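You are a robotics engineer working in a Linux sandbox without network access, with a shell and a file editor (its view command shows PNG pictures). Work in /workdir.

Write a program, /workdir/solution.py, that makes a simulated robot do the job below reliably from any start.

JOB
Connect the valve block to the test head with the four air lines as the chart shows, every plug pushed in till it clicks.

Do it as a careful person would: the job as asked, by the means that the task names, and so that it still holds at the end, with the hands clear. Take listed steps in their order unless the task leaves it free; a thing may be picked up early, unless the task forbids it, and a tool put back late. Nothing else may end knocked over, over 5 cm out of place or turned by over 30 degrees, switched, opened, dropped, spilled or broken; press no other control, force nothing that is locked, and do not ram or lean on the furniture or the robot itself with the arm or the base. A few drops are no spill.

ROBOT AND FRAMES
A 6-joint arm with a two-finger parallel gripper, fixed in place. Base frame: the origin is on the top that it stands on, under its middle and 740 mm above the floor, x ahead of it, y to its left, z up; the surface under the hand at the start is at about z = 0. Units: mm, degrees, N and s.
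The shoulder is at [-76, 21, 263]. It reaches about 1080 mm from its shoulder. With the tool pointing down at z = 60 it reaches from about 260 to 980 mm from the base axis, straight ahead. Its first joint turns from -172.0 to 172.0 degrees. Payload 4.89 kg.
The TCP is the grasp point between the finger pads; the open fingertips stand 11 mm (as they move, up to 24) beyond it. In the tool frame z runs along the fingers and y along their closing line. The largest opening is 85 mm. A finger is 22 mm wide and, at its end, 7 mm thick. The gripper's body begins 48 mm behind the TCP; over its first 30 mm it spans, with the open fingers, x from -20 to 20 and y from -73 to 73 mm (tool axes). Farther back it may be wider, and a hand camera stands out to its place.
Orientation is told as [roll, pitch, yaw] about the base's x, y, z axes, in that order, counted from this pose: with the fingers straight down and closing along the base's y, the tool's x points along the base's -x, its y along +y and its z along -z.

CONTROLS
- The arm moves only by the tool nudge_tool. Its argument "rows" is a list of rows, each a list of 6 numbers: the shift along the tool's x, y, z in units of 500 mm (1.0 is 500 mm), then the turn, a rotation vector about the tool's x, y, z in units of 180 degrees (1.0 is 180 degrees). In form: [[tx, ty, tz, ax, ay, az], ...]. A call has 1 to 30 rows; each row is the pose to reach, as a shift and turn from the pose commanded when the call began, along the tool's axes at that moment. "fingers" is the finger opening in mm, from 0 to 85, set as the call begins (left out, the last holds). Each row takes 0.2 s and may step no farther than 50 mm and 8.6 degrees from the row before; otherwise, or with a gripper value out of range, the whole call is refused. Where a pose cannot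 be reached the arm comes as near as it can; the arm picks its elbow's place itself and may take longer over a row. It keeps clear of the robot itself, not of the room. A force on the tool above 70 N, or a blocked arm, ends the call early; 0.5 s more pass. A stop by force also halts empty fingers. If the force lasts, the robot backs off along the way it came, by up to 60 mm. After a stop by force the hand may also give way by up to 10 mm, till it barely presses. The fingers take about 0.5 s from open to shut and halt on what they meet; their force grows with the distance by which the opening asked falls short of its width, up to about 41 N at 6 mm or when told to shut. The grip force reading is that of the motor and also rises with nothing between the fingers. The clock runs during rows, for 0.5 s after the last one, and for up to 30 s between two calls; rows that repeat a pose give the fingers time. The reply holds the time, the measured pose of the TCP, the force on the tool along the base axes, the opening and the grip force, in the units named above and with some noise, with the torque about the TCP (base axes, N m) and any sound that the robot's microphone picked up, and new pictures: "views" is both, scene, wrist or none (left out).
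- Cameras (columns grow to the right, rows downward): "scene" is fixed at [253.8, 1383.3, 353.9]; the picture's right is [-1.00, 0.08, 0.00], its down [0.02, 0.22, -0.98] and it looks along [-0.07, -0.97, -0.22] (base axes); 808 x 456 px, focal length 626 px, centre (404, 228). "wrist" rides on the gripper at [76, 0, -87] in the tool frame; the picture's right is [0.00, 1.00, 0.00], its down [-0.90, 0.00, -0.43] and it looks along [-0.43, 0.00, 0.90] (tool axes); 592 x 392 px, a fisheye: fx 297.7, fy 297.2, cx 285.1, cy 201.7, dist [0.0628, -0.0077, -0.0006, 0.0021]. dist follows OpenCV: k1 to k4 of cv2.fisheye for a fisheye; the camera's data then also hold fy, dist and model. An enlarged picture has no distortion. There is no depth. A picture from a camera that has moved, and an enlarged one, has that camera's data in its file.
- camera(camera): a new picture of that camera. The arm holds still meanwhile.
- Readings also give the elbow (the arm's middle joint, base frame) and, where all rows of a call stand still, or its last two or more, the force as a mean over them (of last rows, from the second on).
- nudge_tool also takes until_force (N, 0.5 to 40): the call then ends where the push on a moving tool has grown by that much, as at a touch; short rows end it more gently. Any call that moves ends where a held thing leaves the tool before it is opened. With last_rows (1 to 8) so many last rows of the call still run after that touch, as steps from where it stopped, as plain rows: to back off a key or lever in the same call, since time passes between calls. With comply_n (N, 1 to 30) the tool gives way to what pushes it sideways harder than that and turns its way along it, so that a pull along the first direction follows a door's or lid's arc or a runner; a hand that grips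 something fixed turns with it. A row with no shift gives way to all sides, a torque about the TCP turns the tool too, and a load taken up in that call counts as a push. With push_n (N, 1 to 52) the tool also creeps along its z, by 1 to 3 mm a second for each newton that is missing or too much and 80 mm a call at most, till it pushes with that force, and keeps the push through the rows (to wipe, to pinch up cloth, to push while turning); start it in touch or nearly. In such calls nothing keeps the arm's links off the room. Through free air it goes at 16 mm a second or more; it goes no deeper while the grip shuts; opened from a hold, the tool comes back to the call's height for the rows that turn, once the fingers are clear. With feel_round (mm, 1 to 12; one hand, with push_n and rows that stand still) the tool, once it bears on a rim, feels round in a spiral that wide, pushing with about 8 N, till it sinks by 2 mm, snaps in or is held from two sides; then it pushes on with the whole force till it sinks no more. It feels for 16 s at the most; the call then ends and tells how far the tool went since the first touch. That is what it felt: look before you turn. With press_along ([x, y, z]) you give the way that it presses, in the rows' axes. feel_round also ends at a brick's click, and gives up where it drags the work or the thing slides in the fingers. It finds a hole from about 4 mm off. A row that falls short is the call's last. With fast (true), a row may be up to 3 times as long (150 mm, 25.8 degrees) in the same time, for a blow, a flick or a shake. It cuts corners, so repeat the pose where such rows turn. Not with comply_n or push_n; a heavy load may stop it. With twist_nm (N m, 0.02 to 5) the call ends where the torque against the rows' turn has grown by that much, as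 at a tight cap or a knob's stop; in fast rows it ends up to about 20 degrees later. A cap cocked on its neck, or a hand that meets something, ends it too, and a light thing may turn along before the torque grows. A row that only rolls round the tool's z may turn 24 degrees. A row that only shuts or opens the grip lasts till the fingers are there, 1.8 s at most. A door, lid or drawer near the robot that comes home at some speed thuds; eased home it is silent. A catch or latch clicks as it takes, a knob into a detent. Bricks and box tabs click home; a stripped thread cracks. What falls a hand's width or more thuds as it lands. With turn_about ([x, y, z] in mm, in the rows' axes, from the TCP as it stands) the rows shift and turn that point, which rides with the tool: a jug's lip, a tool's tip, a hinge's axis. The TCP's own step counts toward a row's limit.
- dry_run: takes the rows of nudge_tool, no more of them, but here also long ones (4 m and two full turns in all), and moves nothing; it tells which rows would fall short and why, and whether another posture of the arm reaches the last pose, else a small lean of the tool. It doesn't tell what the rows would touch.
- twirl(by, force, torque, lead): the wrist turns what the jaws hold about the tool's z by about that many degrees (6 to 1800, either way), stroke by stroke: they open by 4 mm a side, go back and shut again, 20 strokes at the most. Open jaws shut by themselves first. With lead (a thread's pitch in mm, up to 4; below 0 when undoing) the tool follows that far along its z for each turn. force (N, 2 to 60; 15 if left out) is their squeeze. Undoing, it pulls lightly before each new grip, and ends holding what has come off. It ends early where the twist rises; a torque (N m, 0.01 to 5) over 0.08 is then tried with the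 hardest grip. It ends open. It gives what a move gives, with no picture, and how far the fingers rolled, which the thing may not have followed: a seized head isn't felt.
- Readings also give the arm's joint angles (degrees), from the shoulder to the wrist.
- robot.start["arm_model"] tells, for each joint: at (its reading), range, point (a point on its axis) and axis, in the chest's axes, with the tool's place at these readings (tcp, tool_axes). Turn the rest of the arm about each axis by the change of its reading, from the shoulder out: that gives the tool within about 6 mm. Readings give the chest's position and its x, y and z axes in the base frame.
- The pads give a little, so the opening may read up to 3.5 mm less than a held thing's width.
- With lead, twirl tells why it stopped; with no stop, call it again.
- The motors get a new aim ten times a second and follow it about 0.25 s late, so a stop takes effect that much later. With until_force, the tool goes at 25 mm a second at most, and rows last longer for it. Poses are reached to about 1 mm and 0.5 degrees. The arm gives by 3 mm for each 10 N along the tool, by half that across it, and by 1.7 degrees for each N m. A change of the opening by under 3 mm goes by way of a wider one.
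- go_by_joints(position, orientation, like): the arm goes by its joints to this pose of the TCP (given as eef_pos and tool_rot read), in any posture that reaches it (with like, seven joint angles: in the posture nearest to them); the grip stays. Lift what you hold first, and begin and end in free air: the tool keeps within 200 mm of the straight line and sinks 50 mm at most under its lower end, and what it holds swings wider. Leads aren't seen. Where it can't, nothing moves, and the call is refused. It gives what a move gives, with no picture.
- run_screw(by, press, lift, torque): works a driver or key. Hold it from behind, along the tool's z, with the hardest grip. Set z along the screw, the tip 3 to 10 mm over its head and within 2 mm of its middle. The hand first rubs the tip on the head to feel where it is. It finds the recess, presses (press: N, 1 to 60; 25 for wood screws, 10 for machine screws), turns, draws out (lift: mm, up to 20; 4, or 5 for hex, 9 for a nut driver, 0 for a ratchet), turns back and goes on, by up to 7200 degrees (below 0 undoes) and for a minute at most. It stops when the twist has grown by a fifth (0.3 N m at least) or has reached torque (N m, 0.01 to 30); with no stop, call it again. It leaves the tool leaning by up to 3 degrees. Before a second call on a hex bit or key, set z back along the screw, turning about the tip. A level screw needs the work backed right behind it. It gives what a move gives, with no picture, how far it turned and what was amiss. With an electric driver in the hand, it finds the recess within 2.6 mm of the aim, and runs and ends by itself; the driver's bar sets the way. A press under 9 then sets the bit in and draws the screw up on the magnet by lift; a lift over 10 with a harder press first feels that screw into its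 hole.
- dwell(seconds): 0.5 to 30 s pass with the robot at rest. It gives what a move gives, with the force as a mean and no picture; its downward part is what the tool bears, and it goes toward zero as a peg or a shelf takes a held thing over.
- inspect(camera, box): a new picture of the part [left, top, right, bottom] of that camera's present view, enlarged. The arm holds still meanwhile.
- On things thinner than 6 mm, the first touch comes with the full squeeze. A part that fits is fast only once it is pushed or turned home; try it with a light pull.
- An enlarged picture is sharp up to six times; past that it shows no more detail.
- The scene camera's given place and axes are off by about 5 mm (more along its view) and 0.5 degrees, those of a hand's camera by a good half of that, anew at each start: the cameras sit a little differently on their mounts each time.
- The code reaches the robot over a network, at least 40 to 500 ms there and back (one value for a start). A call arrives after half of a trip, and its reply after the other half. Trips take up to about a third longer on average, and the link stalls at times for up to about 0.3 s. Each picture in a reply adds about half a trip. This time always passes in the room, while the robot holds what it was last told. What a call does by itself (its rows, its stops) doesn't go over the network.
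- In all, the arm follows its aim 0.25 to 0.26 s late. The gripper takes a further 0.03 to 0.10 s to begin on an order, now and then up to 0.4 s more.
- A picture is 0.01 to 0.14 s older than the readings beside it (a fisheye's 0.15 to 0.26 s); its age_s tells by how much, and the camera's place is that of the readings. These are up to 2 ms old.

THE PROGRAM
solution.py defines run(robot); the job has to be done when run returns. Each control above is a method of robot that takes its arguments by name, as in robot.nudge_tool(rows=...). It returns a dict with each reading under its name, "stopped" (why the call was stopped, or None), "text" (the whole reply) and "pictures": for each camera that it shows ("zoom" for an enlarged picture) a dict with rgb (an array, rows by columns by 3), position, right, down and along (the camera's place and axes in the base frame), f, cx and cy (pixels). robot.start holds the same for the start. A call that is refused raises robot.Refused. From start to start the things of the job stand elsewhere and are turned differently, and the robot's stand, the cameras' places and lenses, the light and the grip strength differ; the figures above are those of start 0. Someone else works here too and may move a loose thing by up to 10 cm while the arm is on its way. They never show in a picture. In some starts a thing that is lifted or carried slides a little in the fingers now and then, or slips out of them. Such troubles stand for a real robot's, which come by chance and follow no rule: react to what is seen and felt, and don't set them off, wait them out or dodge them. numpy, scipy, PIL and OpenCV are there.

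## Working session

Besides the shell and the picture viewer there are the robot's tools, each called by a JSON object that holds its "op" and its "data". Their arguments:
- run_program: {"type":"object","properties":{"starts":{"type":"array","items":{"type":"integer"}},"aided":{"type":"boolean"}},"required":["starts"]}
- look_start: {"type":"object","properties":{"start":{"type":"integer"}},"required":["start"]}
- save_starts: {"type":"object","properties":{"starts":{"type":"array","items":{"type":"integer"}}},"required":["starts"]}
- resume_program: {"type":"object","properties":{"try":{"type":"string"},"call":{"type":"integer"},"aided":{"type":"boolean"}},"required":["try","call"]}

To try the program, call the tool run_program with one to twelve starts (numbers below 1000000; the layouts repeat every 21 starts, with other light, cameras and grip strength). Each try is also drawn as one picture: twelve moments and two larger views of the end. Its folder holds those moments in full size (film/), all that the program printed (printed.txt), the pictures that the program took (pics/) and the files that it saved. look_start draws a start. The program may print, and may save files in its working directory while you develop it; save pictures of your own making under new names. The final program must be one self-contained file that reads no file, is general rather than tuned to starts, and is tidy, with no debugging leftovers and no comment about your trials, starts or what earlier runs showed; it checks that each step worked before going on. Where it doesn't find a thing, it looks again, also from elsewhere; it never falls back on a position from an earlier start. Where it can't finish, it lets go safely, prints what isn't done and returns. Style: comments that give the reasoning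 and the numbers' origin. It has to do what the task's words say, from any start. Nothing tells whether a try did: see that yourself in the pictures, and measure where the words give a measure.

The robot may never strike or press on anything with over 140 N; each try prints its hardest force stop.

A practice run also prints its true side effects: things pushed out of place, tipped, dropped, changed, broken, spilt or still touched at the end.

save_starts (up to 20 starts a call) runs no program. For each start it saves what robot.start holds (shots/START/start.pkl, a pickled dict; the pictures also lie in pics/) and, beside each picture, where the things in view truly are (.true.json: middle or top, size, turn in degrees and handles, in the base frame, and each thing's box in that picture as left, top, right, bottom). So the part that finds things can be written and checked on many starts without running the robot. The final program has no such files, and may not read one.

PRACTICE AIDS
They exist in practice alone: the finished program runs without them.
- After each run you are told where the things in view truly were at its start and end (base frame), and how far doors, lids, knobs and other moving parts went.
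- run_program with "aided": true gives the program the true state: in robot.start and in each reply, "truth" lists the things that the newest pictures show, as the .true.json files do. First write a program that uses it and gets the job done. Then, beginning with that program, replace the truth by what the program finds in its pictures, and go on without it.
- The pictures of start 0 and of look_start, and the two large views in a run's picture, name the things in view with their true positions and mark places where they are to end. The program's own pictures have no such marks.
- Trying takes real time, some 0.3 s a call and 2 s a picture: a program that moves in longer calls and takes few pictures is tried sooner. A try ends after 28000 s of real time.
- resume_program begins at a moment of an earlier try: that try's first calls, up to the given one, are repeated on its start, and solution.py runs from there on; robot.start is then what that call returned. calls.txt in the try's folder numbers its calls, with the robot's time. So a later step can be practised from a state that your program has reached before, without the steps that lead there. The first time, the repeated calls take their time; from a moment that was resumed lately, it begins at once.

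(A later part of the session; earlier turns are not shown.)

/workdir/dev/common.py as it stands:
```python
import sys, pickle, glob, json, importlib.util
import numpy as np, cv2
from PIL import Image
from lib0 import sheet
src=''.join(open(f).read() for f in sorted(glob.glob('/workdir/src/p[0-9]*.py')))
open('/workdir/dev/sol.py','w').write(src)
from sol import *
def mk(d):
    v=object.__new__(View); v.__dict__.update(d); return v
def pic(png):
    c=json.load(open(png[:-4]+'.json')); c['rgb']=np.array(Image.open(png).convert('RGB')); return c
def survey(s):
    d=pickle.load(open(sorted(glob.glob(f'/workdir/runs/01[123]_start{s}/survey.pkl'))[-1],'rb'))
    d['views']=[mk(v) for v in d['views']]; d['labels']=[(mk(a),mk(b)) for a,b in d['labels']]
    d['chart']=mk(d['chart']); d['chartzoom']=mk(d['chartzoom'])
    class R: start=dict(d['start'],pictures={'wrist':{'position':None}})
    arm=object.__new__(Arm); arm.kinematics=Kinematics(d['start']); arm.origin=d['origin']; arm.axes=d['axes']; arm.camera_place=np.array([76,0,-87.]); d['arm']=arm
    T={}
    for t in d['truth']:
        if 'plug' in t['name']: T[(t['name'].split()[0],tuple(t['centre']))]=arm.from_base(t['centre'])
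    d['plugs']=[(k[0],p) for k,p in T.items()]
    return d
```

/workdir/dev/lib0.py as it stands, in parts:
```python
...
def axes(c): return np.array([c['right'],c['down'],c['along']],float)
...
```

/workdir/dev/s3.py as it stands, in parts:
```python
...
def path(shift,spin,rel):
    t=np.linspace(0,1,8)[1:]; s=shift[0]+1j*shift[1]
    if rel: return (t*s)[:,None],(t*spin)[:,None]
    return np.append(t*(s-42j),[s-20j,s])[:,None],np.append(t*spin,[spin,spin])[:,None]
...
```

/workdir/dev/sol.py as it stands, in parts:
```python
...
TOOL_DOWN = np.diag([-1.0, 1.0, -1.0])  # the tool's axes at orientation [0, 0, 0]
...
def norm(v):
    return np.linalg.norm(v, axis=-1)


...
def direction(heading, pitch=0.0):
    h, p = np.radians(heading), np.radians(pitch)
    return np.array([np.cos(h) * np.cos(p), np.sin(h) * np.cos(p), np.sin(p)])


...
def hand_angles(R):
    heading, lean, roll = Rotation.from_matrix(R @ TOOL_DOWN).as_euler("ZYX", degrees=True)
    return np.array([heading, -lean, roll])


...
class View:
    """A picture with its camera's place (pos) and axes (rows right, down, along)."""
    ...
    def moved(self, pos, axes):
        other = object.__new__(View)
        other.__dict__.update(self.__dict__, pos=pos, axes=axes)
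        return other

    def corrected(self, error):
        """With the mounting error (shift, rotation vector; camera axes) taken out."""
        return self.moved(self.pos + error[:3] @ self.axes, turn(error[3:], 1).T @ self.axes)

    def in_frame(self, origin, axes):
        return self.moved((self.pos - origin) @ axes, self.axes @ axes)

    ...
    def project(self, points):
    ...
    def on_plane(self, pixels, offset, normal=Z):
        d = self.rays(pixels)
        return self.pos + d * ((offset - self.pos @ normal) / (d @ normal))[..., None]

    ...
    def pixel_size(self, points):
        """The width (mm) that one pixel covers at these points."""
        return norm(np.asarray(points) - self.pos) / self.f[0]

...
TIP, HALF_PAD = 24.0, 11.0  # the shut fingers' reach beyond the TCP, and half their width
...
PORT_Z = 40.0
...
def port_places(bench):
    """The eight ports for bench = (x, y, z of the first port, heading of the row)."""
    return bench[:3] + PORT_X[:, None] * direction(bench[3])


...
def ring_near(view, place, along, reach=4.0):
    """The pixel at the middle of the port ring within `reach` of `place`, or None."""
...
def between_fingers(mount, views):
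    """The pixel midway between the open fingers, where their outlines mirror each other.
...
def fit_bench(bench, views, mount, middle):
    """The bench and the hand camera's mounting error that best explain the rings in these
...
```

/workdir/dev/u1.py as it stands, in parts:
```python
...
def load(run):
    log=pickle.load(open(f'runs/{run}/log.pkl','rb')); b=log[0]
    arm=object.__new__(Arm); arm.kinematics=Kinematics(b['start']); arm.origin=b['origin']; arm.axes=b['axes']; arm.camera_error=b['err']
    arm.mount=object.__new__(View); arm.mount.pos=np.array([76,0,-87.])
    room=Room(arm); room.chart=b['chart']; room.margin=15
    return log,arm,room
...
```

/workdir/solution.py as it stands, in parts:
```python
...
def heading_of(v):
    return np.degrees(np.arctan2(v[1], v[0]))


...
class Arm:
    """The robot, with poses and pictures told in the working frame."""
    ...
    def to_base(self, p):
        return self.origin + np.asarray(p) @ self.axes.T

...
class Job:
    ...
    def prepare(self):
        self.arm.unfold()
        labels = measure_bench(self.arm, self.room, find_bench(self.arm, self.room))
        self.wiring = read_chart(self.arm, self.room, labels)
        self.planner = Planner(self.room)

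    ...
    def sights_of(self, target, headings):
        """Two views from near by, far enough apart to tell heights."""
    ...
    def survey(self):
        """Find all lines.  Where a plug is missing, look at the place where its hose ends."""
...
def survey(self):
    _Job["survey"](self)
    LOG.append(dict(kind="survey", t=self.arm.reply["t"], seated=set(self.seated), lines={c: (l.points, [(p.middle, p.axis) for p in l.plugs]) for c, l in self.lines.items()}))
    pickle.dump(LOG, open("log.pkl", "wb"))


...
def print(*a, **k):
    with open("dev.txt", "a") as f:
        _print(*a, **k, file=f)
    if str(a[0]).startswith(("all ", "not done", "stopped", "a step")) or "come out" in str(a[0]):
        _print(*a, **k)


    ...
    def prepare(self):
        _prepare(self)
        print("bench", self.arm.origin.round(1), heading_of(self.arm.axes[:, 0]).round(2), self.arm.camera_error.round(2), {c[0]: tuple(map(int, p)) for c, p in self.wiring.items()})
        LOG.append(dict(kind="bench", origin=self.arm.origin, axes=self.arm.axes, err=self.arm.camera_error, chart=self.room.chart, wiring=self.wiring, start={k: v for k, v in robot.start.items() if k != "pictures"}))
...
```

```bash
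cd /workdir && cat > dev/w5.py <<'E'
import pickle,glob,numpy as np,os
for f in sorted(glob.glob('runs/03[3-9]*/log.pkl')+glob.glob('runs/04*/log.pkl')):
    log=pickle.load(open(f,'rb'))
    S=[e for e in log if e['kind']=='survey']
    if not S: continue
    n=np.array([[len(d[0]) for d in e['lines'].values()]+[0]*(4-len(e['lines'])) for e in S])
    z=np.array([m[2] for e in S for d in e['lines'].values() for m,a in d[1]])
    print(f.split('/')[1],log[0]['err'].round(2),'pts',int(np.median(n)),n.max(),'low plugs',((z<6.9)&(z>-5)).sum(),'/',len(z))
E
python dev/w5.py
```

```text
033_start26 [-0.71  1.61  0.4   0.09 -0.07  0.08] pts 387 476 low plugs 0 / 88
033_start28 [-1.85  0.01  1.84 -0.12 -0.14  0.07] pts 411 502 low plugs 0 / 86
033_start29 [ 2.07 -0.06  3.21  0.22 -0.11 -0.08] pts 413 479 low plugs 1 / 96
033_start31 [-1.68  0.76 -0.81  0.15  0.18  0.  ] pts 428 477 low plugs 0 / 71
033_start34 [ 1.03  0.42 -2.   -0.06 -0.02  0.14] pts 402 503 low plugs 0 / 80
033_start35 [ 2.28  1.58 -3.12 -0.04 -0.01  0.43] pts 413 475 low plugs 0 / 72
033_start36 [-0.64 -1.97 -4.01  0.15  0.22  0.1 ] pts 401 485 low plugs 0 / 80
033_start37 [ 1.49 -0.31  0.98 -0.16  0.31  0.2 ] pts 417 484 low plugs 0 / 72
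033_start38 [ 1.97  1.86 -1.48 -0.25  0.15  0.09] pts 464 567 low plugs 0 / 130
033_start39 [ 1.48 -2.22  0.01 -0.28 -0.06  0.1 ] pts 419 504 low plugs 0 / 96
033_start40 [-0.5  -0.44  2.79  0.03 -0.39 -0.08] pts 439 556 low plugs 0 / 80
033_start41 [ 0.04  1.67  3.9   0.24  0.28 -0.16] pts 419 548 low plugs 0 / 136
034_start17 [ 0.88 -0.8   4.1   0.28  0.14 -0.3 ] pts 426 532 low plugs 0 / 32
034_start38 [ 2.04  2.13 -1.66 -0.26  0.13  0.11] pts 393 439 low plugs 0 / 32
036_start17 [ 1.16 -0.4   4.42  0.47  0.09 -0.29] pts 448 508 low plugs 0 / 88
036_start38 [ 2.02  2.22 -1.61 -0.22  0.17  0.07] pts 431 531 low plugs 0 / 96
036_start59 [ 3.2  -1.73 -1.81 -0.14  0.    0.21] pts 400 483 low plugs 0 / 80
036_start80 [-3.54 -0.86  0.19 -0.15 -0.08 -0.03] pts 405 632 low plugs 0 / 88
044_start105 [ 2.09 -0.52  4.59 -0.33 -0.01  0.24] pts 417 483 low plugs 0 / 96
044_start106 [ 1.89  0.47  4.92  0.06 -0.03  0.22] pts 412 470 low plugs 0 / 88
044_start107 [ 1.81 -1.78  7.49 -0.07 -0.11  0.15] pts 415 474 low plugs 0 / 80
044_start109 [ 0.43  2.7  -0.09 -0.19  0.49 -0.14] pts 478 567 low plugs 2 / 127
044_start111 [-0.55  2.07  3.18 -0.02 -0.16  0.02] pts 425 534 low plugs 0 / 95
044_start113 [ 4.65 -0.53 -0.5  -0.12  0.38 -0.22] pts 417 466 low plugs 3 / 104
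044_start114 [-0.11  0.07  3.27 -0.42  0.2   0.24] pts 414 482 low plugs 0 / 175
044_start116 [-1.15 -1.42  1.57 -0.07  0.02  0.08] pts 398 486 low plugs 0 / 80
044_start117 [ 2.68 -0.53  4.83  0.27  0.12 -0.18] pts 420 481 low plugs 0 / 78
044_start120 [ 0.5  -0.63 -5.05 -0.1  -0.09  0.  ] pts 416 494 low plugs 0 / 80
044_start124 [-0.06  2.27 -1.55  0.01  0.41  0.05] pts 428 527 low plugs 0 / 95
044_start150 [-0.8   2.11  0.68 -0.22  0.06 -0.28] pts 414 472 low plugs 0 / 124
047_start210 [ 0.37  1.13  2.82 -0.05  0.27 -0.23] pts 424 497 low plugs 0 / 95
047_start211 [ 0.37  3.43 -0.04 -0.24  0.23 -0.48] pts 459 642 low plugs 14 / 167
047_start212 [ 1.89 -2.62  3.23 -0.23  0.01  0.  ] pts 417 508 low plugs 0 / 96
047_start213 [ -1.65   0.3  -10.38   0.26   0.27   0.06] pts 422 524 low plugs 2 / 111
047_start216 [-0.88 -0.56  2.74 -0.15 -0.09  0.13] pts 478 702 low plugs 0 / 104
047_start218 [-0.49 -2.26 -1.09  0.14 -0.2  -0.08] pts 422 472 low plugs 1 / 112
047_start219 [-0.05 -1.55  7.9  -0.03  0.2   0.14] pts 420 507 low plugs 0 / 160
047_start227 [ 1.64  0.87 -3.6   0.14 -0.08  0.02] pts 404 488 low plugs 0 / 80
047_start234 [ 1.89  0.64  2.77 -0.14 -0.02  0.07] pts 414 481 low plugs 0 / 120
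047_start239 [ 1.88  0.25  0.02  0.08 -0.21 -0.02] pts 410 473 low plugs 1 / 119
047_start240 [ 1.39 -1.68  6.65 -0.39  0.16  0.06] pts 415 476 low plugs 0 / 80
047_start248 [-0.09 -4.26  3.4   0.06 -0.13  0.06] pts 400 491 low plugs 0 / 80
```

```bash
cd /workdir && cat > dev/x_cal.py <<'E'


import pickle
DATA = []
_raw = Arm.raw_view


def raw_view(self, picture):
    if not any(d["picture"] is picture for d in DATA):
        DATA.append(dict(picture=picture, p=self.to_base(self.p), R=self.axes @ self.R, joints=self.joints, phase=getattr(self, "phase", "prep"), truth=self.reply.get("truth"), F=self.force))
    return _raw(self, picture)


Arm.raw_view = raw_view


def run(robot):
    job = Job(robot)
    arm = job.arm
    job.prepare()
    arm.phase = "survey"
    job.survey()
    job.survey()
    arm.phase = "close"
    for colour in ("yellow", "red"):
        for plug in job.lines[colour].plugs:
            h = heading_of(plug.axis)
            job.sights_of(plug.middle, (h, h + 40, h - 40))
    pickle.dump(dict(data=DATA, origin=arm.origin, axes=arm.axes, err=arm.camera_error, chart=job.room.chart, start=dict(robot.start)), open("cal.pkl", "wb"))
    print(arm.camera_error.round(2), [len(l.points) for l in job.lines.values()])
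E
cat src/p*.py dev/x_cal.py > solution.py
```

```text
(no output)
```

{"op": "run_program", "data": {"starts": [211,216,109,106,213,219], "aided": true}}

```text
start 211: the program ran to its end; ended at 93 s after 74 calls; force stops 0; side effects: none; picture: runs/048_start211/film.png
truly, at the start (base frame, mm): blue air line middle [349.0, 241.0, 5.0]; blue air plug middle [624.0, 216.0, 7.0], turned 83.0 degrees; blue air plug middle [73.0, 251.0, 7.0], turned -93.0 degrees; yellow air line middle [473.0, 289.0, 4.0]; yellow air plug middle [749.0, 308.0, 7.0], turned -38.0 degrees; yellow air plug middle [196.0, 288.0, 7.0], turned -84.0 degrees; green air line middle [501.0, 209.0, 4.0]; green air plug middle [777.0, 229.0, 7.0], turned 91.0 degrees; green air plug middle [225.0, 192.0, 7.0], turned 90.0 degrees; red air line middle [322.0, 250.0, 4.0]; red air plug middle [597.0, 242.0, 7.0], turned -89.0 degrees; red air plug middle [50.0, 210.0, 7.0], turned -75.0 degrees; air line chart middle [814.0, -66.0, 133.0], turned -152.0 degrees
truly, at the end (base frame, mm): blue air line middle [349.0, 241.0, 5.0]; blue air plug middle [624.0, 216.0, 7.0], turned 83.0 degrees; blue air plug middle [73.0, 251.0, 7.0], turned -93.0 degrees; yellow air line middle [473.0, 289.0, 4.0]; yellow air plug middle [749.0, 308.0, 7.0], turned -38.0 degrees; yellow air plug middle [196.0, 288.0, 7.0], turned -84.0 degrees; green air line middle [501.0, 209.0, 4.0]; green air plug middle [777.0, 229.0, 7.0], turned 91.0 degrees; green air plug middle [225.0, 192.0, 7.0], turned 90.0 degrees; red air line middle [322.0, 250.0, 4.0]; red air plug middle [597.0, 242.0, 7.0], turned -89.0 degrees; red air plug middle [50.0, 210.0, 7.0], turned -75.0 degrees
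[ 0.39  1.24  1.15 -0.25  0.21 -0.42] [337, 357, 376, 405]

start 216: the program ran to its end; ended at 125 s after 66 calls; force stops 0; side effects: none; picture: runs/048_start216/film.png
truly, at the start (base frame, mm): blue air line middle [353.0, -385.0, 36.0]; blue air plug middle [198.0, -572.0, 96.0], turned -66.0 degrees; blue air plug middle [402.0, -125.0, 7.0], turned 174.0 degrees; yellow air line middle [496.0, -506.0, 4.0]; yellow air plug middle [511.0, -782.0, 7.0], turned -169.0 degrees; yellow air plug middle [481.0, -230.0, 7.0], turned 1.0 degrees; green air line middle [320.0, -395.0, 4.0]; green air plug middle [350.0, -670.0, 7.0], turned -4.0 degrees; green air plug middle [291.0, -120.0, 7.0], turned 2.0 degrees; red air line middle [376.0, -513.0, 4.0]; red air plug middle [424.0, -785.0, 7.0], turned 4.0 degrees; red air plug middle [329.0, -241.0, 7.0], turned -168.0 degrees
truly, at the end (base frame, mm): blue air line middle [353.0, -385.0, 36.0]; blue air plug middle [198.0, -572.0, 96.0], turned -66.0 degrees; blue air plug middle [402.0, -125.0, 7.0], turned 174.0 degrees; yellow air line middle [496.0, -506.0, 4.0]; yellow air plug middle [511.0, -782.0, 7.0], turned -169.0 degrees; yellow air plug middle [481.0, -230.0, 7.0], turned 1.0 degrees; green air line middle [320.0, -395.0, 4.0]; green air plug middle [350.0, -670.0, 7.0], turned -4.0 degrees; green air plug middle [291.0, -120.0, 7.0], turned 2.0 degrees; red air line middle [376.0, -513.0, 4.0]; red air plug middle [424.0, -785.0, 7.0], turned 4.0 degrees; red air plug middle [329.0, -241.0, 7.0], turned -168.0 degrees; air line chart middle [83.0, -814.0, 133.0], turned 118.0 degrees
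[-0.29  0.52  3.28  0.05 -0.19  0.18] [442, 437, 439, 470]

start 109: the program ran to its end; ended at 92 s after 50 calls; force stops 0; side effects: none; picture: runs/048_start109/film.png
truly, at the start (base frame, mm): blue air line middle [610.0, 317.0, 6.0]; blue air plug middle [880.0, 376.0, 7.0], turned -80.0 degrees; blue air plug middle [337.0, 272.0, 8.0], turned -157.0 degrees; yellow air line middle [415.0, 360.0, 4.0]; yellow air plug middle [689.0, 370.0, 7.0], turned 77.0 degrees; yellow air plug middle [139.0, 368.0, 7.0], turned 86.0 degrees; green air line middle [488.0, 220.0, 4.0]; green air plug middle [763.0, 198.0, 7.0], turned 76.0 degrees; green air plug middle [212.0, 243.0, 7.0], turned 82.0 degrees; red air line middle [568.0, 364.0, 5.0]; red air plug middle [838.0, 305.0, 7.0], turned 73.0 degrees; red air plug middle [294.0, 399.0, 7.0], turned -97.0 degrees; air line chart middle [919.0, -20.0, 133.0], turned -151.0 degrees
truly, at the end (base frame, mm): blue air line middle [610.0, 317.0, 6.0]; blue air plug middle [880.0, 376.0, 7.0], turned -80.0 degrees; blue air plug middle [337.0, 272.0, 8.0], turned -157.0 degrees; yellow air line middle [415.0, 360.0, 4.0]; yellow air plug middle [689.0, 370.0, 7.0], turned 77.0 degrees; yellow air plug middle [139.0, 368.0, 7.0], turned 86.0 degrees; green air line middle [488.0, 220.0, 4.0]; green air plug middle [763.0, 198.0, 7.0], turned 76.0 degrees; green air plug middle [212.0, 243.0, 7.0], turned 82.0 degrees; red air line middle [568.0, 364.0, 5.0]; red air plug middle [838.0, 305.0, 7.0], turned 73.0 degrees; red air plug middle [294.0, 399.0, 7.0], turned -97.0 degrees; air line chart middle [919.0, -20.0, 133.0], turned -151.0 degrees
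[ 1.61  2.96  0.94 -0.13  0.37 -0.1 ] [404, 375, 436, 426]

start 106: the program ran to its end; ended at 95 s after 74 calls; force stops 0; side effects: none; picture: runs/048_start106/film.png
truly, at the start (base frame, mm): blue air line middle [349.0, 241.0, 5.0]; blue air plug middle [624.0, 216.0, 7.0], turned 83.0 degrees; blue air plug middle [73.0, 251.0, 7.0], turned -93.0 degrees; yellow air line middle [473.0, 289.0, 4.0]; yellow air plug middle [749.0, 308.0, 7.0], turned -38.0 degrees; yellow air plug middle [196.0, 288.0, 7.0], turned -84.0 degrees; green air line middle [501.0, 209.0, 4.0]; green air plug middle [777.0, 229.0, 7.0], turned 91.0 degrees; green air plug middle [225.0, 192.0, 7.0], turned 90.0 degrees; red air line middle [322.0, 250.0, 4.0]; red air plug middle [597.0, 242.0, 7.0], turned -89.0 degrees; red air plug middle [50.0, 210.0, 7.0], turned -75.0 degrees
truly, at the end (base frame, mm): blue air line middle [349.0, 241.0, 5.0]; blue air plug middle [624.0, 216.0, 7.0], turned 83.0 degrees; blue air plug middle [73.0, 251.0, 7.0], turned -93.0 degrees; yellow air line middle [473.0, 289.0, 4.0]; yellow air plug middle [749.0, 308.0, 7.0], turned -38.0 degrees; yellow air plug middle [196.0, 288.0, 7.0], turned -84.0 degrees; green air line middle [501.0, 209.0, 4.0]; green air plug middle [777.0, 229.0, 7.0], turned 91.0 degrees; green air plug middle [225.0, 192.0, 7.0], turned 90.0 degrees; red air line middle [322.0, 250.0, 4.0]; red air plug middle [597.0, 242.0, 7.0], turned -89.0 degrees; red air plug middle [50.0, 210.0, 7.0], turned -75.0 degrees
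[ 1.53  0.16  4.2  -0.03  0.06  0.11] [335, 384, 392, 421]

start 213: the program ran to its end; ended at 89 s after 54 calls; force stops 0; side effects: none; picture: runs/048_start213/film.png
truly, at the start (base frame, mm): blue air line middle [444.0, -397.0, 4.0]; blue air plug middle [676.0, -548.0, 7.0], turned -128.0 degrees; blue air plug middle [215.0, -242.0, 7.0], turned -117.0 degrees; yellow air line middle [370.0, -245.0, 4.0]; yellow air plug middle [565.0, -441.0, 7.0], turned -127.0 degrees; yellow air plug middle [174.0, -49.0, 7.0], turned 43.0 degrees; green air line middle [284.0, -422.0, 4.0]; green air plug middle [488.0, -608.0, 7.0], turned 39.0 degrees; green air plug middle [80.0, -235.0, 7.0], turned 44.0 degrees; red air line middle [376.0, -356.0, 5.0]; red air plug middle [567.0, -556.0, 7.0], turned 44.0 degrees; red air plug middle [196.0, -145.0, 7.0], turned -142.0 degrees
truly, at the end (base frame, mm): blue air line middle [444.0, -397.0, 4.0]; blue air plug middle [676.0, -548.0, 7.0], turned -128.0 degrees; blue air plug middle [215.0, -242.0, 7.0], turned -117.0 degrees; yellow air line middle [370.0, -245.0, 4.0]; yellow air plug middle [565.0, -441.0, 7.0], turned -127.0 degrees; yellow air plug middle [174.0, -49.0, 7.0], turned 43.0 degrees; green air line middle [284.0, -422.0, 4.0]; green air plug middle [488.0, -608.0, 7.0], turned 39.0 degrees; green air plug middle [80.0, -235.0, 7.0], turned 44.0 degrees; red air line middle [376.0, -356.0, 5.0]; red air plug middle [567.0, -556.0, 7.0], turned 44.0 degrees; red air plug middle [196.0, -145.0, 7.0], turned -142.0 degrees; air line chart middle [418.0, -867.0, 133.0], turned 162.0 degrees
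[ -0.94   0.72 -11.31   0.22   0.15   0.07] [394, 390, 425, 374]

start 219: the program ran to its end; ended at 80 s after 49 calls; force stops 0; side effects: none; picture: runs/048_start219/film.png
truly, at the start (base frame, mm): blue air line middle [411.0, 219.0, 10.0]; blue air plug middle [683.0, 191.0, 7.0], turned 75.0 degrees; blue air plug middle [138.0, 197.0, 8.0], turned -110.0 degrees; yellow air line middle [520.0, 389.0, 4.0]; yellow air plug middle [796.0, 382.0, 7.0], turned -84.0 degrees; yellow air plug middle [244.0, 397.0, 7.0], turned 87.0 degrees; green air line middle [364.0, 221.0, 8.0]; green air plug middle [638.0, 228.0, 8.0], turned -170.0 degrees; green air plug middle [94.0, 179.0, 7.0], turned 97.0 degrees; red air line middle [488.0, 243.0, 4.0]; red air plug middle [764.0, 261.0, 7.0], turned 92.0 degrees; red air plug middle [212.0, 225.0, 7.0], turned -68.0 degrees; air line chart middle [811.0, -33.0, 133.0], turned -153.0 degrees
truly, at the end (base frame, mm): blue air line middle [411.0, 219.0, 10.0]; blue air plug middle [683.0, 191.0, 7.0], turned 75.0 degrees; blue air plug middle [138.0, 197.0, 8.0], turned -110.0 degrees; yellow air line middle [520.0, 389.0, 4.0]; yellow air plug middle [796.0, 382.0, 7.0], turned -84.0 degrees; yellow air plug middle [244.0, 397.0, 7.0], turned 87.0 degrees; green air line middle [364.0, 221.0, 8.0]; green air plug middle [638.0, 228.0, 8.0], turned -170.0 degrees; green air plug middle [94.0, 179.0, 7.0], turned 97.0 degrees; red air line middle [488.0, 243.0, 4.0]; red air plug middle [764.0, 261.0, 7.0], turned 92.0 degrees; red air plug middle [212.0, 225.0, 7.0], turned -68.0 degrees
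[ 0.13 -1.43  7.95  0.03  0.14  0.12] [382, 412, 355, 422]
```

```bash
cd /workdir && cat > dev/w6.py <<'E'
from common import *
np.set_printoptions(precision=2,suppress=True,linewidth=170)
for s in sys.argv[1:]:
    D=pickle.load(open(f'runs/048_start{s}/cal.pkl','rb')); st=D['start']
    R0=Rotation.from_euler('xyz',st['tool_rot'],degrees=True).as_matrix()@TOOL_DOWN; v0=View(st['pictures']['wrist'])
    print(s,'start',(v0.pos-st['eef_pos'])@R0, st['eef_pos'],st['tool_rot'])
    A0=v0.axes@R0
    for d in D['data']:
        v=View(d['picture'])
        w=Rotation.from_matrix((v.axes@d['R'])@A0.T).as_rotvec(degrees=True)
        print('  ',d['phase'],d['picture'].get('model'),(v.pos-d['p'])@d['R'],w if v.dist is not None else '',d['picture'].get('age_s'),hand_angles(D['axes'].T@d['R']).round(),d['joints'].round())
E
python dev/w6.py 211 216
```

```text
211 start [ 76.7  -0.6 -87.5] [569.2, -125.5, 342.5] [0.0, 0.0, 0.0]
   prep fisheye [ 75.36  -0.02 -86.93] [0.05 0.14 0.09] 0.176 [91. 34.  0.] [ 43.  22.   0.  91.  89. 114. 137.]
   prep None [ 75.27   0.08 -86.88]  0.165 [91. 34.  0.] [ 43.  22.   0.  91.  89. 114. 137.]
   prep fisheye [ 75.77  -0.76 -87.22] [-0.01  0.08  0.04] 0.182 [124.  39.   0.] [ 50.   7.   0. 131. 126. 127. 109.]
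   prep fisheye [ 75.34  -0.21 -86.87] [0.02 0.08 0.08] 0.182 [90. 36. -0.] [ 42.   9.   0. 129. 111. 116. 138.]
   prep None [ 75.34  -0.21 -86.87]  0.171 [90. 36. -0.] [ 42.   9.   0. 129. 111. 116. 138.]
   prep fisheye [ 75.29  -0.22 -87.68] [0.06 0.16 0.  ] 0.173 [89.  9.  0.] [ 14.  -5.   0. 134. 127.  99. 105.]
   prep fisheye [ 75.31   0.07 -87.2 ] [0.04 0.16 0.11] 0.184 [89. 36. -0.] [ 26.  27.   0. 105. 113. 122. 123.]
   prep None [ 75.17  -0.03 -87.22]  0.173 [89. 36. -0.] [ 26.  27.   0. 105. 113. 122. 123.]
   prep fisheye [ 75.18   0.04 -87.16] [0.05 0.12 0.07] 0.188 [60. 38. -0.] [ 26.  30.   0.  90.  87. 110. 152.]
   prep fisheye [ 75.25  -0.38 -87.26] [-0.02  0.12  0.06] 0.182 [117.  44.   0.] [ 24.  25.   0.  88. 116. 134.  86.]
   prep None [ 75.38  -0.33 -87.25]  0.187 [117.  44.   0.] [ 24.  25.   0.  88. 116. 134.  86.]
   survey fisheye [ 75.45  -0.26 -87.79] [-0.    0.13  0.05] 0.183 [90.  4.  0.] [ 19.  22.   0.  88. 109.  94. 109.]
   survey fisheye [ 76.23  -0.15 -88.05] [ 0.    0.07 -0.06] 0.176 [ 90. -26.   0.] [-25. -14.   0. 124.  98.  67.  63.]
   survey fisheye [ 77.29   0.15 -86.8 ] [ 0.11 -0.11 -0.02] 0.182 [-90. -41.  -0.] [ 59.  15.   0. 100.  79. 110. -25.]
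   survey fisheye [ 77.68  -0.05 -87.25] [ 0.13 -0.11 -0.02] 0.165 [-90. -41.  -0.] [ 60.  15.   0. 103.  82. 109. -24.]
   survey fisheye [ 76.31   0.15 -87.81] [0.07 0.14 0.01] 0.167 [ 90. -21.   0.] [-21. -20.   0. 128. 100.  70.  67.]
   survey fisheye [ 75.71  -0.07 -87.57] [0.06 0.16 0.07] 0.154 [90. -0.  0.] [ 15.  21.   0.  88. 109.  90. 105.]
   close fisheye [ 76.5    0.78 -87.92] [ 0.17  0.05 -0.04] 0.174 [ -6. -12.  -0.] [  58.   10.    0.  146.  162.  100. -116.]
   close fisheye [ 76.79   0.25 -87.55] [ 0.13 -0.01 -0.01] 0.173 [-46. -12.   0.] [ 54.   8.   0. 145. 150. 102. -80.]
   close fisheye [ 76.64  -0.88 -87.79] [-0.04 -0.01 -0.07] 0.183 [-176.  -12.    0.] [17. 59.  0. 50. 98. 87. 13.]
   close fisheye [ 76.76  -0.5  -87.55] [0.01 0.   0.02] 0.181 [-177.  -12.   -0.] [  9.  54.   0.  60. 103.  89.   6.]
   close fisheye [ 76.63  -0.58 -87.28] [-0.01 -0.01 -0.  ] 0.158 [172. -11.   0.] [ 14.  38.   0.  90. 118.  86.  21.]
   close fisheye [ 77.12  -0.61 -87.68] [ 0.02 -0.05 -0.02] 0.164 [-148.   -3.    0.] [ 10.  32.   0. 103. 132.  91. -22.]
   close fisheye [ 76.45   0.8  -87.54] [ 0.22  0.07 -0.01] 0.161 [-29.  -2.   0.] [ 56. -11.   0. 143. 132.  92. -95.]
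   close fisheye [ 76.86   0.54 -87.31] [ 0.17  0.04 -0.05] 0.182 [-29. -24.  -0.] [ 86.   9.   0. 146. 145. 112. -63.]
216 start [ 77.1   -0.75 -88.3 ] [329.1, -357.4, 306.5] [-0.1, 0.0, 0.0]
   prep fisheye [ 74.58   0.5  -87.23] [-0.08 -0.09 -0.15] 0.239 [90. 34. -0.] [-45.  33.   0.  74.  82. 113. 140.]
   prep None [ 74.63   0.51 -87.15]  0.246 [90. 34. -0.] [-45.  33.   0.  74.  82. 113. 140.]
   prep fisheye [ 74.37   0.31 -87.41] [-0.   -0.06 -0.21] 0.227 [125.  38.   0.] [-40.  18.   0. 115. 122. 127. 109.]
   prep fisheye [ 74.66   0.84 -87.36] [-0.1  -0.04 -0.2 ] 0.244 [90. 36.  0.] [-46.  21.   0. 111. 106. 115. 140.]
   prep None [ 74.66   0.74 -87.36]  0.252 [90. 36.  0.] [-46.  21.   0. 111. 106. 115. 140.]
   prep fisheye [ 75.27   0.22 -87.69] [-0.05 -0.15 -0.16] 0.235 [90. 10.  0.] [-67.   9.   0. 119. 124.  99. 113.]
   prep fisheye [ 74.35   0.24 -87.38] [-0.09 -0.09 -0.18] 0.241 [90. 36.  0.] [-59.  38.   0.  85. 103. 120. 126.]
   prep None [ 74.21   0.24 -87.4 ]  0.225 [90. 36.  0.] [-59.  38.   0.  85. 103. 120. 126.]
   prep fisheye [ 74.9    1.51 -87.56] [-0.14 -0.09 -0.15] 0.221 [60. 39. -0.] [-60.  43.   0.  67.  76. 108. 155.]
   prep fisheye [ 74.53   0.25 -87.27] [-0.05 -0.14 -0.25] 0.243 [116.  44.   0.] [-62.  39.   0.  66. 103. 134.  92.]
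   prep None [ 74.73   0.29 -87.18]  0.245 [116.  44.   0.] [-62.  39.   0.  66. 103. 134.  92.]
   survey fisheye [ 75.41   0.59 -88.21] [-0.1  -0.12 -0.13] 0.243 [91.  4. -0.] [-66.  35.   0.  67. 101.  93. 113.]
   survey fisheye [ 77.64  -0.75 -87.94] [ 0.02  0.05 -0.08] 0.239 [-90. -14.  -0.] [-70.   7.   0. 102. 105. 103. -69.]
   survey fisheye [ 75.64   0.67 -88.1 ] [-0.09 -0.15 -0.13] 0.228 [90.  0.  0.] [-48.  -4.   0. 116. 112.  90. 132.]
   survey fisheye [ 75.69   0.49 -88.49] [-0.09 -0.15 -0.09] 0.242 [ 90. -11.  -0.] [-72.  56.   0.  61. 120.  79. 108.]
   survey fisheye [ 77.05   0.99 -88.21] [-0.1   0.02 -0.04] 0.238 [ 0. -4. -0.] [ -66.   69.    0.   33.  105.   91. -156.]
   survey fisheye [ 75.8    0.5  -88.36] [-0.1  -0.12 -0.14] 0.248 [ 90. -11.  -0.] [-94.  29.   0.  96. 123.  79.  86.]
   survey fisheye [ 75.96   0.49 -88.54] [-0.05 -0.18 -0.13] 0.245 [ 90. -12.  -0.] [-95.  16.   0. 115. 130.  78.  85.]
   survey fisheye [ 75.32   0.49 -88.29] [-0.1  -0.2  -0.14] 0.249 [90.  1.  0.] [-68.  32.   0.  75. 106.  91. 112.]
   survey fisheye [ 76.08   0.78 -88.4 ] [-0.05 -0.12 -0.07] 0.229 [ 90. -22.   0.] [-95.  -8.   0. 121. 112.  68.  84.]
   survey fisheye [ 75.23   0.45 -88.42] [-0.07 -0.2  -0.13] 0.219 [90. -1. -0.] [-50.  -4.   0. 116. 113.  90. 130.]
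   survey fisheye [ 75.55   0.74 -88.62] [-0.11 -0.14 -0.15] 0.222 [ 90. -11.  -0.] [-94.  18.   0. 114. 131.  79.  86.]
   survey fisheye [ 75.82   0.6  -88.26] [-0.09 -0.14 -0.13] 0.238 [ 90. -12.   0.] [-94.  31.   0.  94. 124.  78.  86.]
   close fisheye [ 76.19  -1.07 -88.28] [ 0.12 -0.04 -0.09] 0.22 [-137.    5.   -0.] [-73.  69.   0.  31. 104.  88. -26.]
   close fisheye [ 75.5   -0.95 -88.25] [ 0.04 -0.13 -0.08] 0.248 [-177.   11.    0.] [-63.  64.   0.  40. 115.  94.  23.]
   close fisheye [ 77.2    0.75 -88.18] [-0.17  0.01 -0.08] 0.238 [  2. -11.   0.] [ -33.   24.    0.  124.  154.   99. -126.]
   close fisheye [ 77.3    1.05 -88.26] [-0.18 -0.01 -0.02] 0.22 [  2. -11.  -0.] [ -44.   15.    0.  141.  164.   98. -137.]
   close fisheye [ 76.91   0.87 -88.24] [-0.18  0.   -0.02] 0.232 [  9. -12.   0.] [ -49.   11.    0.  148.  168.   96. -149.]
   close fisheye [ 77.27   0.53 -88.15] [-0.12  0.05 -0.07] 0.238 [-31.  -2.   0.] [ -54.   16.    0.  129.  146.   92. -114.]
   close fisheye [ 75.42  -0.85 -88.4 ] [ 0.01 -0.08 -0.12] 0.224 [149.  -3.   0.] [-74.  71.   0.  26.  95.  88.  47.]
   close fisheye [ 76.85  -1.08 -88.01] [ 0.08 -0.05 -0.03] 0.241 [-131.   -3.    0.] [-74.  70.   0.  28.  96.  91. -34.]
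```

```bash
cd /workdir && cat > dev/w7.py <<'E'
from common import *
np.set_printoptions(precision=2,suppress=True,linewidth=170)
def loadcal(s):
    D=pickle.load(open(f'runs/048_start{s}/cal.pkl','rb')); st=D['start']
    R0=Rotation.from_euler('xyz',st['tool_rot'],degrees=True).as_matrix()@TOOL_DOWN
    D['mount']=View(st['pictures']['wrist']).in_frame(np.array(st['eef_pos']),R0)
    return D
def views(D,mode,phases):
    out=[];m=D['mount']
    for d in D['data']:
        v=View(d['picture'])
        if v.dist is not None: full=v
        if d['phase'] not in phases: continue
        pos=v.pos if mode=='A' else d['p']+d['R']@m.pos
        axes=v.axes if mode!='C' else v.axes@full.axes.T@m.axes@d['R'].T
        out.append(v.moved(pos,axes))
    return out
if __name__=='__main__':
  for s in sys.argv[1:]:
    D=loadcal(s); bench=np.array([*D['origin'][:2],40,heading_of(D['axes'][:,0])])
    print(s,bench,D['err'])
    for mode in 'ABC':
        for phases in (('prep',),('prep','survey','close')):
            b,e,m=fit_bench(bench,views(D,mode,phases),None,None); print('   ',mode,len(phases),b,e,len(m),np.median(m).round(2),np.percentile(m,90).round(2))
E
python dev/w7.py 211 216 109 106 213 219; python -c "
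import pickle;D=pickle.load(open('runs/048_start211/cal.pkl','rb'));print(D['data'][-1]['truth'][:2])"
```

```text
211 [ 574.45  135.96   40.   -179.9 ] [ 0.39  1.24  1.15 -0.25  0.21 -0.42]
    A 1 [ 573.74  134.89   40.27 -180.02] [-0.42  0.67  0.76 -0.23  0.14 -0.37] 64 0.23 0.59
    A 3 [ 573.95  134.87   40.52 -179.97] [-0.23  1.    0.7  -0.22  0.15 -0.4 ] 85 0.28 0.55
    B 1 [ 574.23  135.9    40.21 -179.93] [ 0.27  1.46  1.15 -0.2   0.18 -0.41] 64 0.19 0.59
    B 3 [ 574.12  135.79   39.91 -179.96] [ 0.38  1.19  1.35 -0.2   0.15 -0.41] 85 0.23 0.65
    C 1 [ 574.93  135.9    40.8  -179.87] [ 0.98  1.96  0.79 -0.26  0.06 -0.53] 64 0.21 0.57
    C 3 [ 575.04  135.67   40.15 -179.93] [ 1.16  1.59  1.22 -0.22  0.05 -0.5 ] 85 0.23 0.52
216 [ 285.59 -575.63   40.     90.12] [-0.29  0.52  3.28  0.05 -0.19  0.18]
    A 1 [ 285.23 -577.17   40.39   89.96] [ 0.38 -0.82  1.35  0.06 -0.27  0.25] 58 0.23 0.46
    A 3 [ 284.29 -575.87   41.74   89.95] [-0.97  0.62  1.19  0.03 -0.29  0.32] 91 0.19 0.45
    B 1 [ 285.52 -576.08   39.63   90.1 ] [ 0.47  0.65  3.42  0.1  -0.24  0.18] 56 0.22 0.56
    B 3 [ 285.15 -575.35   40.02   89.97] [-0.14  0.67  3.05  0.04 -0.29  0.31] 89 0.26 0.56
    C 1 [ 285.54 -574.99   39.88   90.09] [-0.65  0.66  3.32  0.15 -0.16  0.37] 56 0.2 0.44
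    C 3 [ 285.35 -574.97   39.94   90.04] [-0.96  0.7   3.14  0.14 -0.11  0.42] 89 0.23 0.61
109 [ 675.85  185.64   40.   -179.86] [ 1.61  2.96  0.94 -0.13  0.37 -0.1 ]
    A 1 [ 675.01  185.91   40.59 -179.83] [ 1.39  1.93 -0.62 -0.14  0.38 -0.12] 64 0.26 0.52
    A 3 [ 674.21  185.29   41.12 -179.98] [ 0.8   2.26 -1.01 -0.18  0.32  0.01] 98 0.36 0.63
    B 1 [ 676.09  185.48   39.96 -179.89] [ 2.1   3.26  1.01 -0.07  0.32 -0.09] 64 0.23 0.33
    B 3 [ 675.22  185.44   39.76 -179.93] [ 1.32  2.78  0.92 -0.13  0.3  -0.04] 98 0.29 0.61
    C 1 [ 675.77  185.73   40.11 -179.83] [ 1.33  3.83  0.87  0.03  0.48 -0.02] 64 0.19 0.34
    C 3 [ 675.02  185.73   40.23 -179.94] [ 1.21  3.06  0.45 -0.1   0.35  0.05] 98 0.31 0.72
106 [ 575.07  135.26   40.   -179.97] [ 1.53  0.16  4.2  -0.03  0.06  0.11]
    A 1 [ 576.1   134.92   41.   -179.96] [ 1.85  1.1   3.79 -0.05 -0.03  0.11] 63 0.18 0.77
    A 3 [ 575.64  135.15   40.84 -179.96] [ 1.46  0.74  3.61 -0.07 -0.04  0.11] 95 0.27 0.5
    B 1 [ 575.35  135.12   40.25 -180.  ] [ 2.32  0.39  4.39  0.02 -0.05  0.12] 64 0.25 0.63
    B 3 [ 575.09  135.55   40.05 -179.97] [ 2.19 -0.22  4.15 -0.03 -0.07  0.1 ] 96 0.26 0.54
    C 1 [ 574.9   134.68   40.72 -179.96] [ 1.71  1.51  4.63  0.12 -0.02  0.07] 64 0.2 0.66
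    C 3 [ 574.99  135.45   40.1  -179.91] [ 1.95  0.37  4.32  0.06 -0.04  0.04] 96 0.3 0.65
213 [ 396.44 -558.88   40.    135.03] [ -0.94   0.72 -11.31   0.22   0.15   0.07]
    A 1 [ 396.55 -560.32   41.87  135.02] [ -1.4    1.93 -12.46   0.32   0.12   0.07] 66 0.23 0.63
    A 3 [ 396.18 -559.63   41.47  134.96] [ -1.96   1.21 -12.53   0.28   0.07   0.13] 101 0.28 0.66
    B 1 [ 396.7  -559.19   40.59  135.  ] [ -0.02   0.9  -11.15   0.28   0.06   0.07] 66 0.2 0.53
    B 3 [ 396.32 -558.52   40.18  134.97] [ -0.83   0.34 -11.12   0.27   0.06   0.12] 101 0.34 0.61
    C 1 [ 396.23 -558.57   40.22  134.98] [ -0.56   1.02 -11.15   0.43   0.13   0.16] 66 0.29 0.58
    C 3 [ 396.26 -558.32   40.33  134.99] [ -1.01   0.71 -11.34   0.38   0.17   0.18] 101 0.33 0.86
219 [574.95 185.67  40.   179.96] [ 0.13 -1.43  7.95  0.03  0.14  0.12]
    A 1 [575.35 186.89  40.39 179.97] [ 1.51 -1.35  6.72 -0.01  0.09  0.1 ] 61 0.23 0.34
    A 3 [575.19 186.69  41.46 180.05] [ 1.23 -0.3   6.55 -0.03  0.11  0.06] 80 0.24 0.39
    B 1 [575.17 185.57  39.48 179.93] [ 0.69 -1.38  8.    0.05  0.08  0.13] 61 0.19 0.33
    B 3 [574.89 185.8   39.94 180.04] [ 0.22 -1.12  7.88  0.02  0.13  0.07] 80 0.24 0.4
    C 1 [574.98 185.12  39.77 179.92] [-0.04 -1.16  8.12  0.1   0.15  0.14] 60 0.19 0.52
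    C 3 [575.01 185.54  40.17 180.03] [-0.14 -1.12  7.77  0.05  0.19  0.08] 79 0.25 0.48
[{'name': 'blue air line', 'centre': [349.0, 241.0, 5.0], 'corners': [[94.0, 251.0, 7.0], [603.0, 218.0, 7.0], [603.0, 218.0, 7.0], [94.0, 251.0, 7.0]], 'top_z': 10.0}, {'name': 'blue air plug', 'centre': [624.0, 216.0, 7.0], 'size': [14.0, 14.0, 47.0], 'yaw': 83.0, 'tilt': 90, 'foot_top_z': [-1.0, 15.0]}]
```

```bash
cd /workdir && for r in 047_start211 048_start211 047_start216 048_start216 044_start109 048_start109; do echo $r; cut -c1-140 runs/$r/pics/000_wrist.json; echo; python - <<E
import pickle,os
f='runs/$r/log.pkl'
st=pickle.load(open(f,'rb'))[0]['start'] if os.path.exists(f) else pickle.load(open('runs/$r/cal.pkl','rb'))['start']
print(st['eef_pos'],st['tool_rot'],st['joint angles'])
E
done; cut -c1-140 runs/047_start211/pics/009_wrist.json; echo;  cut -c1-140 runs/048_start211/pics/009_wrist.json; ls runs/048_start211/pics | head -24 | tr '\n' ' '
```

```text
047_start211
{"position": [492.5, -126.1, 430.0], "right": [0.0004, 1.0, 0.0009], "down": [0.9032, -0.0008, 0.4292], "along": [0.4292, 0.0006, -0.9032], 

[569.2, -125.5, 342.5] [0.0, 0.0, 0.0] [-28.7, 3.8, 0.0, 101.3, 105.2, 90.0, -28.7]
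048_start211
{"position": [492.5, -126.1, 430.0], "right": [0.0004, 1.0, 0.0009], "down": [0.9032, -0.0008, 0.4292], "along": [0.4292, 0.0006, -0.9032], 

[569.2, -125.5, 342.5] [0.0, 0.0, 0.0] [-28.7, 3.8, 0.0, 101.3, 105.2, 90.0, -28.7]
047_start216
{"position": [252.0, -358.0, 394.8], "right": [-0.0014, 1.0, -0.0031], "down": [0.9026, 0.0025, 0.4306], "along": [0.4306, -0.0022, -0.9026]

[329.1, -357.4, 306.5] [-0.1, 0.0, 0.0] [-70.4, -5.4, 0.0, 116.0, 110.6, 90.1, -70.5]
048_start216
{"position": [252.0, -358.0, 394.8], "right": [-0.0014, 1.0, -0.0031], "down": [0.9026, 0.0025, 0.4306], "along": [0.4306, -0.0022, -0.9026]

[329.1, -357.4, 306.5] [-0.1, 0.0, 0.0] [-70.4, -5.4, 0.0, 116.0, 110.6, 90.1, -70.5]
044_start109
{"position": [535.9, -59.1, 474.4], "right": [-0.0007, 1.0, -0.0008], "down": [0.9023, 0.001, 0.431], "along": [0.431, -0.0004, -0.9023], "f

[613.1, -58.8, 386.1] [0.0, 0.0, 0.0] [-20.0, 7.0, 0.0, 91.3, 98.3, 90.0, -20.1]
048_start109
{"position": [535.9, -59.1, 474.4], "right": [-0.0007, 1.0, -0.0008], "down": [0.9023, 0.001, 0.431], "along": [0.431, -0.0004, -0.9023], "f

[613.1, -58.8, 386.1] [0.0, 0.0, 0.0] [-20.0, 7.0, 0.0, 91.3, 98.3, 90.0, -20.1]
{"position": [283.9, 347.9, 181.9], "right": [1.0, -0.0049, -0.0044], "down": [0.0015, -0.48, 0.8772], "along": [-0.0064, -0.8772, -0.48], "

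{"position": [284.2, 347.1, 181.3], "right": [1.0, -0.0045, -0.0065], "down": [0.0036, -0.4751, 0.8799], "along": [-0.0071, -0.8799, -0.4751
000_scene.json 000_scene.png 000_wrist.json 000_wrist.png 001_zoom.json 001_zoom.png 003_wrist.json 003_wrist.png 004_zoom.json 004_zoom.png 007_wrist.json 007_wrist.png 009_wrist.json 009_wrist.png 010_zoom.json 010_zoom.png 013_wrist.json 013_wrist.png 015_wrist.json 015_wrist.png 016_zoom.json 016_zoom.png 018_wrist.json 018_wrist.png 
```

```bash
cd /workdir && cat > dev/w8.py <<'E'
from u1 import *
np.set_printoptions(precision=2,suppress=True,linewidth=170)
for run,last in (('047_start211',18),('048_start211',18),('047_start216',19),('048_start216',19),('044_start109',18),('048_start109',18)):
    try: log,arm,room=load(run); o,ax,err=arm.origin,arm.axes,arm.camera_error
    except Exception: D=pickle.load(open(f'runs/{run}/cal.pkl','rb')); o,ax,err=D['origin'],D['axes'],D['err']
    names=[n for n in sorted(glob.glob(f'runs/{run}/pics/*.png')) if 2<=int(n.split('/')[-1][:3])<=last]
    names.pop(1)
    views=[View(pic(n)) for n in names]
    bench=np.array([*o[:2],40,heading_of(ax[:,0])])
    b,e,m=fit_bench(bench,views,None,None); print(run,bench,err,'\n   A prep:',b,e,len(m),np.median(m).round(2),np.percentile(m,90).round(2))
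    for n,v in zip(names,views):
        w=v.corrected(e); out=[]
        for k,pl in enumerate(port_places(b)):
            px=ring_near(w,pl,direction(b[3]),6)
            if px is not None: out.append((px-w.project(pl))*w.pixel_size(pl))
        if '211' in run: print('      ',n.split('/')[-1],len(out),np.mean(out,0) if out else '')
E
python dev/w8.py
```

```text
047_start211 [ 574.53  136.04   40.   -179.85] [ 0.37  3.43 -0.04 -0.24  0.23 -0.48] 
   A prep: [ 573.91  134.97   42.24 -179.96] [-0.79  2.32 -0.32 -0.28  0.24 -0.4 ] 55 0.25 0.97
       003_wrist.png 8 [-0.19 -0.03]
       007_wrist.png 8 [-0.17 -0.11]
       009_wrist.png 8 [ 0.04 -0.02]
       010_zoom.png 4 [-0.01  0.12]
       013_wrist.png 8 [ 1.05 -0.3 ]
       015_wrist.png 8 [0.22 0.04]
       016_zoom.png 4 [0.12 0.21]
       018_wrist.png 7 [-0.16  0.12]
048_start211 [ 574.45  135.96   40.   -179.9 ] [ 0.39  1.24  1.15 -0.25  0.21 -0.42] 
   A prep: [ 573.66  135.01   40.32 -179.97] [-0.98  0.47  0.74 -0.28  0.24 -0.38] 56 0.21 0.48
       003_wrist.png 8 [-0.19 -0.16]
       007_wrist.png 8 [-0.06  0.  ]
       009_wrist.png 8 [ 0.15 -0.08]
       010_zoom.png 4 [0.09 0.07]
       013_wrist.png 8 [ 0.09 -0.01]
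       015_wrist.png 8 [ 0.13 -0.  ]
       016_zoom.png 4 [0.18 0.09]
       018_wrist.png 8 [-0.05  0.29]
047_start216 [ 286.36 -575.57   40.     90.22] [-0.88 -0.56  2.74 -0.15 -0.09  0.13] 
   A prep: [ 284.91 -575.95   41.6    90.06] [-1.15 -0.65  1.02 -0.17 -0.23  0.22] 50 0.24 0.76
048_start216 [ 285.59 -575.63   40.     90.12] [-0.29  0.52  3.28  0.05 -0.19  0.18] 
   A prep: [ 285.31 -577.19   40.35   89.97] [ 0.26 -1.11  1.36  0.01 -0.24  0.25] 50 0.23 0.59
044_start109 [ 675.26  186.54   40.   -179.76] [ 0.43  2.7  -0.09 -0.19  0.49 -0.14] 
   A prep: [ 674.07  186.62   41.63 -179.79] [-0.28  1.48 -2.01 -0.33  0.52 -0.13] 48 0.27 0.61
048_start109 [ 675.85  185.64   40.   -179.86] [ 1.61  2.96  0.94 -0.13  0.37 -0.1 ] 
   A prep: [ 675.03  185.73   40.77 -179.8 ] [ 1.25  1.72 -0.58 -0.25  0.41 -0.13] 48 0.2 0.34
```

```bash
cd /workdir && cat > dev/w9.py <<'E'
from w7 import *
import sol
from u1 import load
def fit2(bench,views,mount,middle,wz):
    x = np.concatenate([bench, np.zeros(6)])
    for reach in (8.0, 3.0):
        seen = []
        for view in views:
            for k, place in enumerate(port_places(x[:4])):
                pixel = ring_near(view.corrected(x[4:]), place, direction(x[3]), reach)
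                if pixel is not None: seen.append((view, k, pixel, view.pixel_size(place)))
        def misfit(x):
            places = port_places(x[:4])
            off = [(v.corrected(x[4:]).project(places[k]) - pixel) * size for v, k, pixel, size in seen]
            aside = 0 if middle is None else (mount.corrected(x[4:]).project(HALF_PAD * X) - middle)[0]
            return np.concatenate(off + [0.2 * x[4:7] / 3.0, 0.2 * x[7:] / 0.3, [wz*(x[2] - PORT_Z), 0.5 * aside]])
        fit = least_squares(misfit, x, loss="soft_l1", f_scale=0.3); x=fit.x
    return x[:4],x[4:]
def spread(vs,e0,e1):
    out=[]
    for v in vs:
        w=v.corrected(e0); g=w.on_plane(np.array([[150,120.],[430,120],[290,200]]),5.0)
        out.append(norm(v.corrected(e1).on_plane(w.project(g),5.0)-g).max())
    return np.mean(out).round(2)
rng=np.random.default_rng(0)
for s in sys.argv[1:]:
    D=loadcal(s); bench=np.array([*D['origin'][:2],40,heading_of(D['axes'][:,0])])
    V=views(D,'B',('prep',))[:-2]; V.pop(1); mid=between_fingers(D['mount'],[v for v in V if v.dist is not None])
    T=[v for v in views(D,'B',('survey',))]
    b0,e0=fit2(bench,views(D,'B',('prep','survey','close')),D['mount'],mid,1); print(s,b0,e0)
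    flip=[v for v in T if (v.axes[1]@D['axes'][:,1])>0][:1]
    for name,W,wz in (('now',V,1),('fixz',V,30),('fixz+flip',V+flip,30)):
        b,e=fit2(bench,W,D['mount'],mid,wz); r=[]
        for i in range(3):
            W2=[v.moved(v.pos+rng.normal(0,.6,3),v.axes) for v in W]
            r.append(spread(T,e0,fit2(bench,W2,D['mount'],mid,wz)[1]))
        print('   ',name,len(W),b,e,spread(T,e0,e),np.array(r))
E
python dev/w9.py 211 216 109 106 213 219
```

```text
211 [ 574.14  135.78   39.91 -179.96] [ 0.52  1.2   1.36 -0.2   0.13 -0.41]
    now 8 [ 574.45  135.96   40.22 -179.9 ] [ 0.39  1.26  1.15 -0.25  0.21 -0.42] 0.67 [1.03 1.79 1.41]
    fixz 8 [ 574.45  135.99   40.   -179.91] [ 0.4   1.05  1.24 -0.25  0.21 -0.42] 0.57 [1.64 1.29 1.35]
    fixz+flip 9 [ 574.43  135.94   40.   -179.9 ] [ 0.34  1.14  1.31 -0.23  0.22 -0.42] 0.6 [1.8  1.29 4.23]
216 [ 285.15 -575.3    40.04   89.97] [-0.23  0.72  3.02  0.05 -0.28  0.31]
    now 8 [ 285.59 -575.63   39.72   90.12] [-0.29  0.52  3.28  0.05 -0.19  0.18] 0.61 [2.72 3.21 1.19]
    fixz 8 [ 285.53 -575.6    40.     90.13] [-0.35  0.79  3.18  0.05 -0.18  0.18] 0.58 [1.29 0.6  1.54]
    fixz+flip 9 [ 285.05 -575.32   40.     90.05] [-0.35  1.04  3.29  0.08 -0.25  0.24] 0.38 [2.06 0.73 3.25]
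109 [ 675.18  185.42   39.77 -179.93] [ 1.24  2.78  0.91 -0.13  0.3  -0.04]
    now 8 [ 675.84  185.63   39.96 -179.86] [ 1.61  2.95  0.93 -0.14  0.37 -0.1 ] 0.89 [0.78 2.4  2.72]
    fixz 8 [ 675.84  185.63   40.   -179.86] [ 1.61  2.98  0.92 -0.14  0.37 -0.1 ] 0.9 [1.16 1.12 2.41]
    fixz+flip 9 [ 675.84  185.35   40.   -179.92] [ 1.81  3.07  0.95 -0.13  0.32 -0.05] 0.77 [1.78 1.87 1.21]
106 [ 575.07  135.55   40.05 -179.97] [ 2.08 -0.24  4.11 -0.04 -0.06  0.11]
    now 8 [ 575.06  135.26   40.26 -179.97] [ 1.53  0.14  4.21 -0.03  0.06  0.11] 0.65 [0.76 4.41 0.98]
    fixz 8 [ 575.07  135.28   40.   -179.97] [ 1.54 -0.06  4.31 -0.02  0.06  0.12] 0.55 [1.27 2.43 1.57]
    fixz+flip 9 [ 575.06  135.25   40.   -180.01] [ 1.93 -0.25  4.12 -0.06 -0.02  0.14] 0.29 [1.33 1.05 1.94]
213 [ 396.27 -558.52   40.16  134.96] [ -0.93   0.32 -11.09   0.27   0.06   0.12]
    now 9 [ 396.45 -558.92   40.64  135.02] [ -0.83   0.72 -11.2    0.23   0.14   0.08] 0.99 [2.19 2.38 3.08]
    fixz 9 [ 396.42 -558.92   40.    135.  ] [ -0.78   0.18 -10.88   0.23   0.12   0.09] 0.69 [2.22 0.69 1.99]
    fixz+flip 10 [ 396.29 -559.03   40.    134.96] [ -0.78   0.36 -10.84   0.26   0.11   0.14] 0.67 [1.29 2.18 2.08]
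219 [574.87 185.8   39.95 180.04] [ 0.14 -1.08  7.86  0.02  0.13  0.07]
    now 8 [574.95 185.68  39.51 179.96] [ 0.14 -1.43  7.96  0.04  0.14  0.12] 0.63 [3.39 3.63 1.96]
    fixz 8 [574.92 185.62  40.   179.97] [ 0.11 -0.97  7.75  0.03  0.14  0.12] 0.29 [1.33 2.83 2.7 ]
    fixz+flip 9 [574.94 185.83  40.   180.03] [ 0.01 -0.99  7.73  0.03  0.17  0.09] 0.32 [0.67 1.79 3.27]
```

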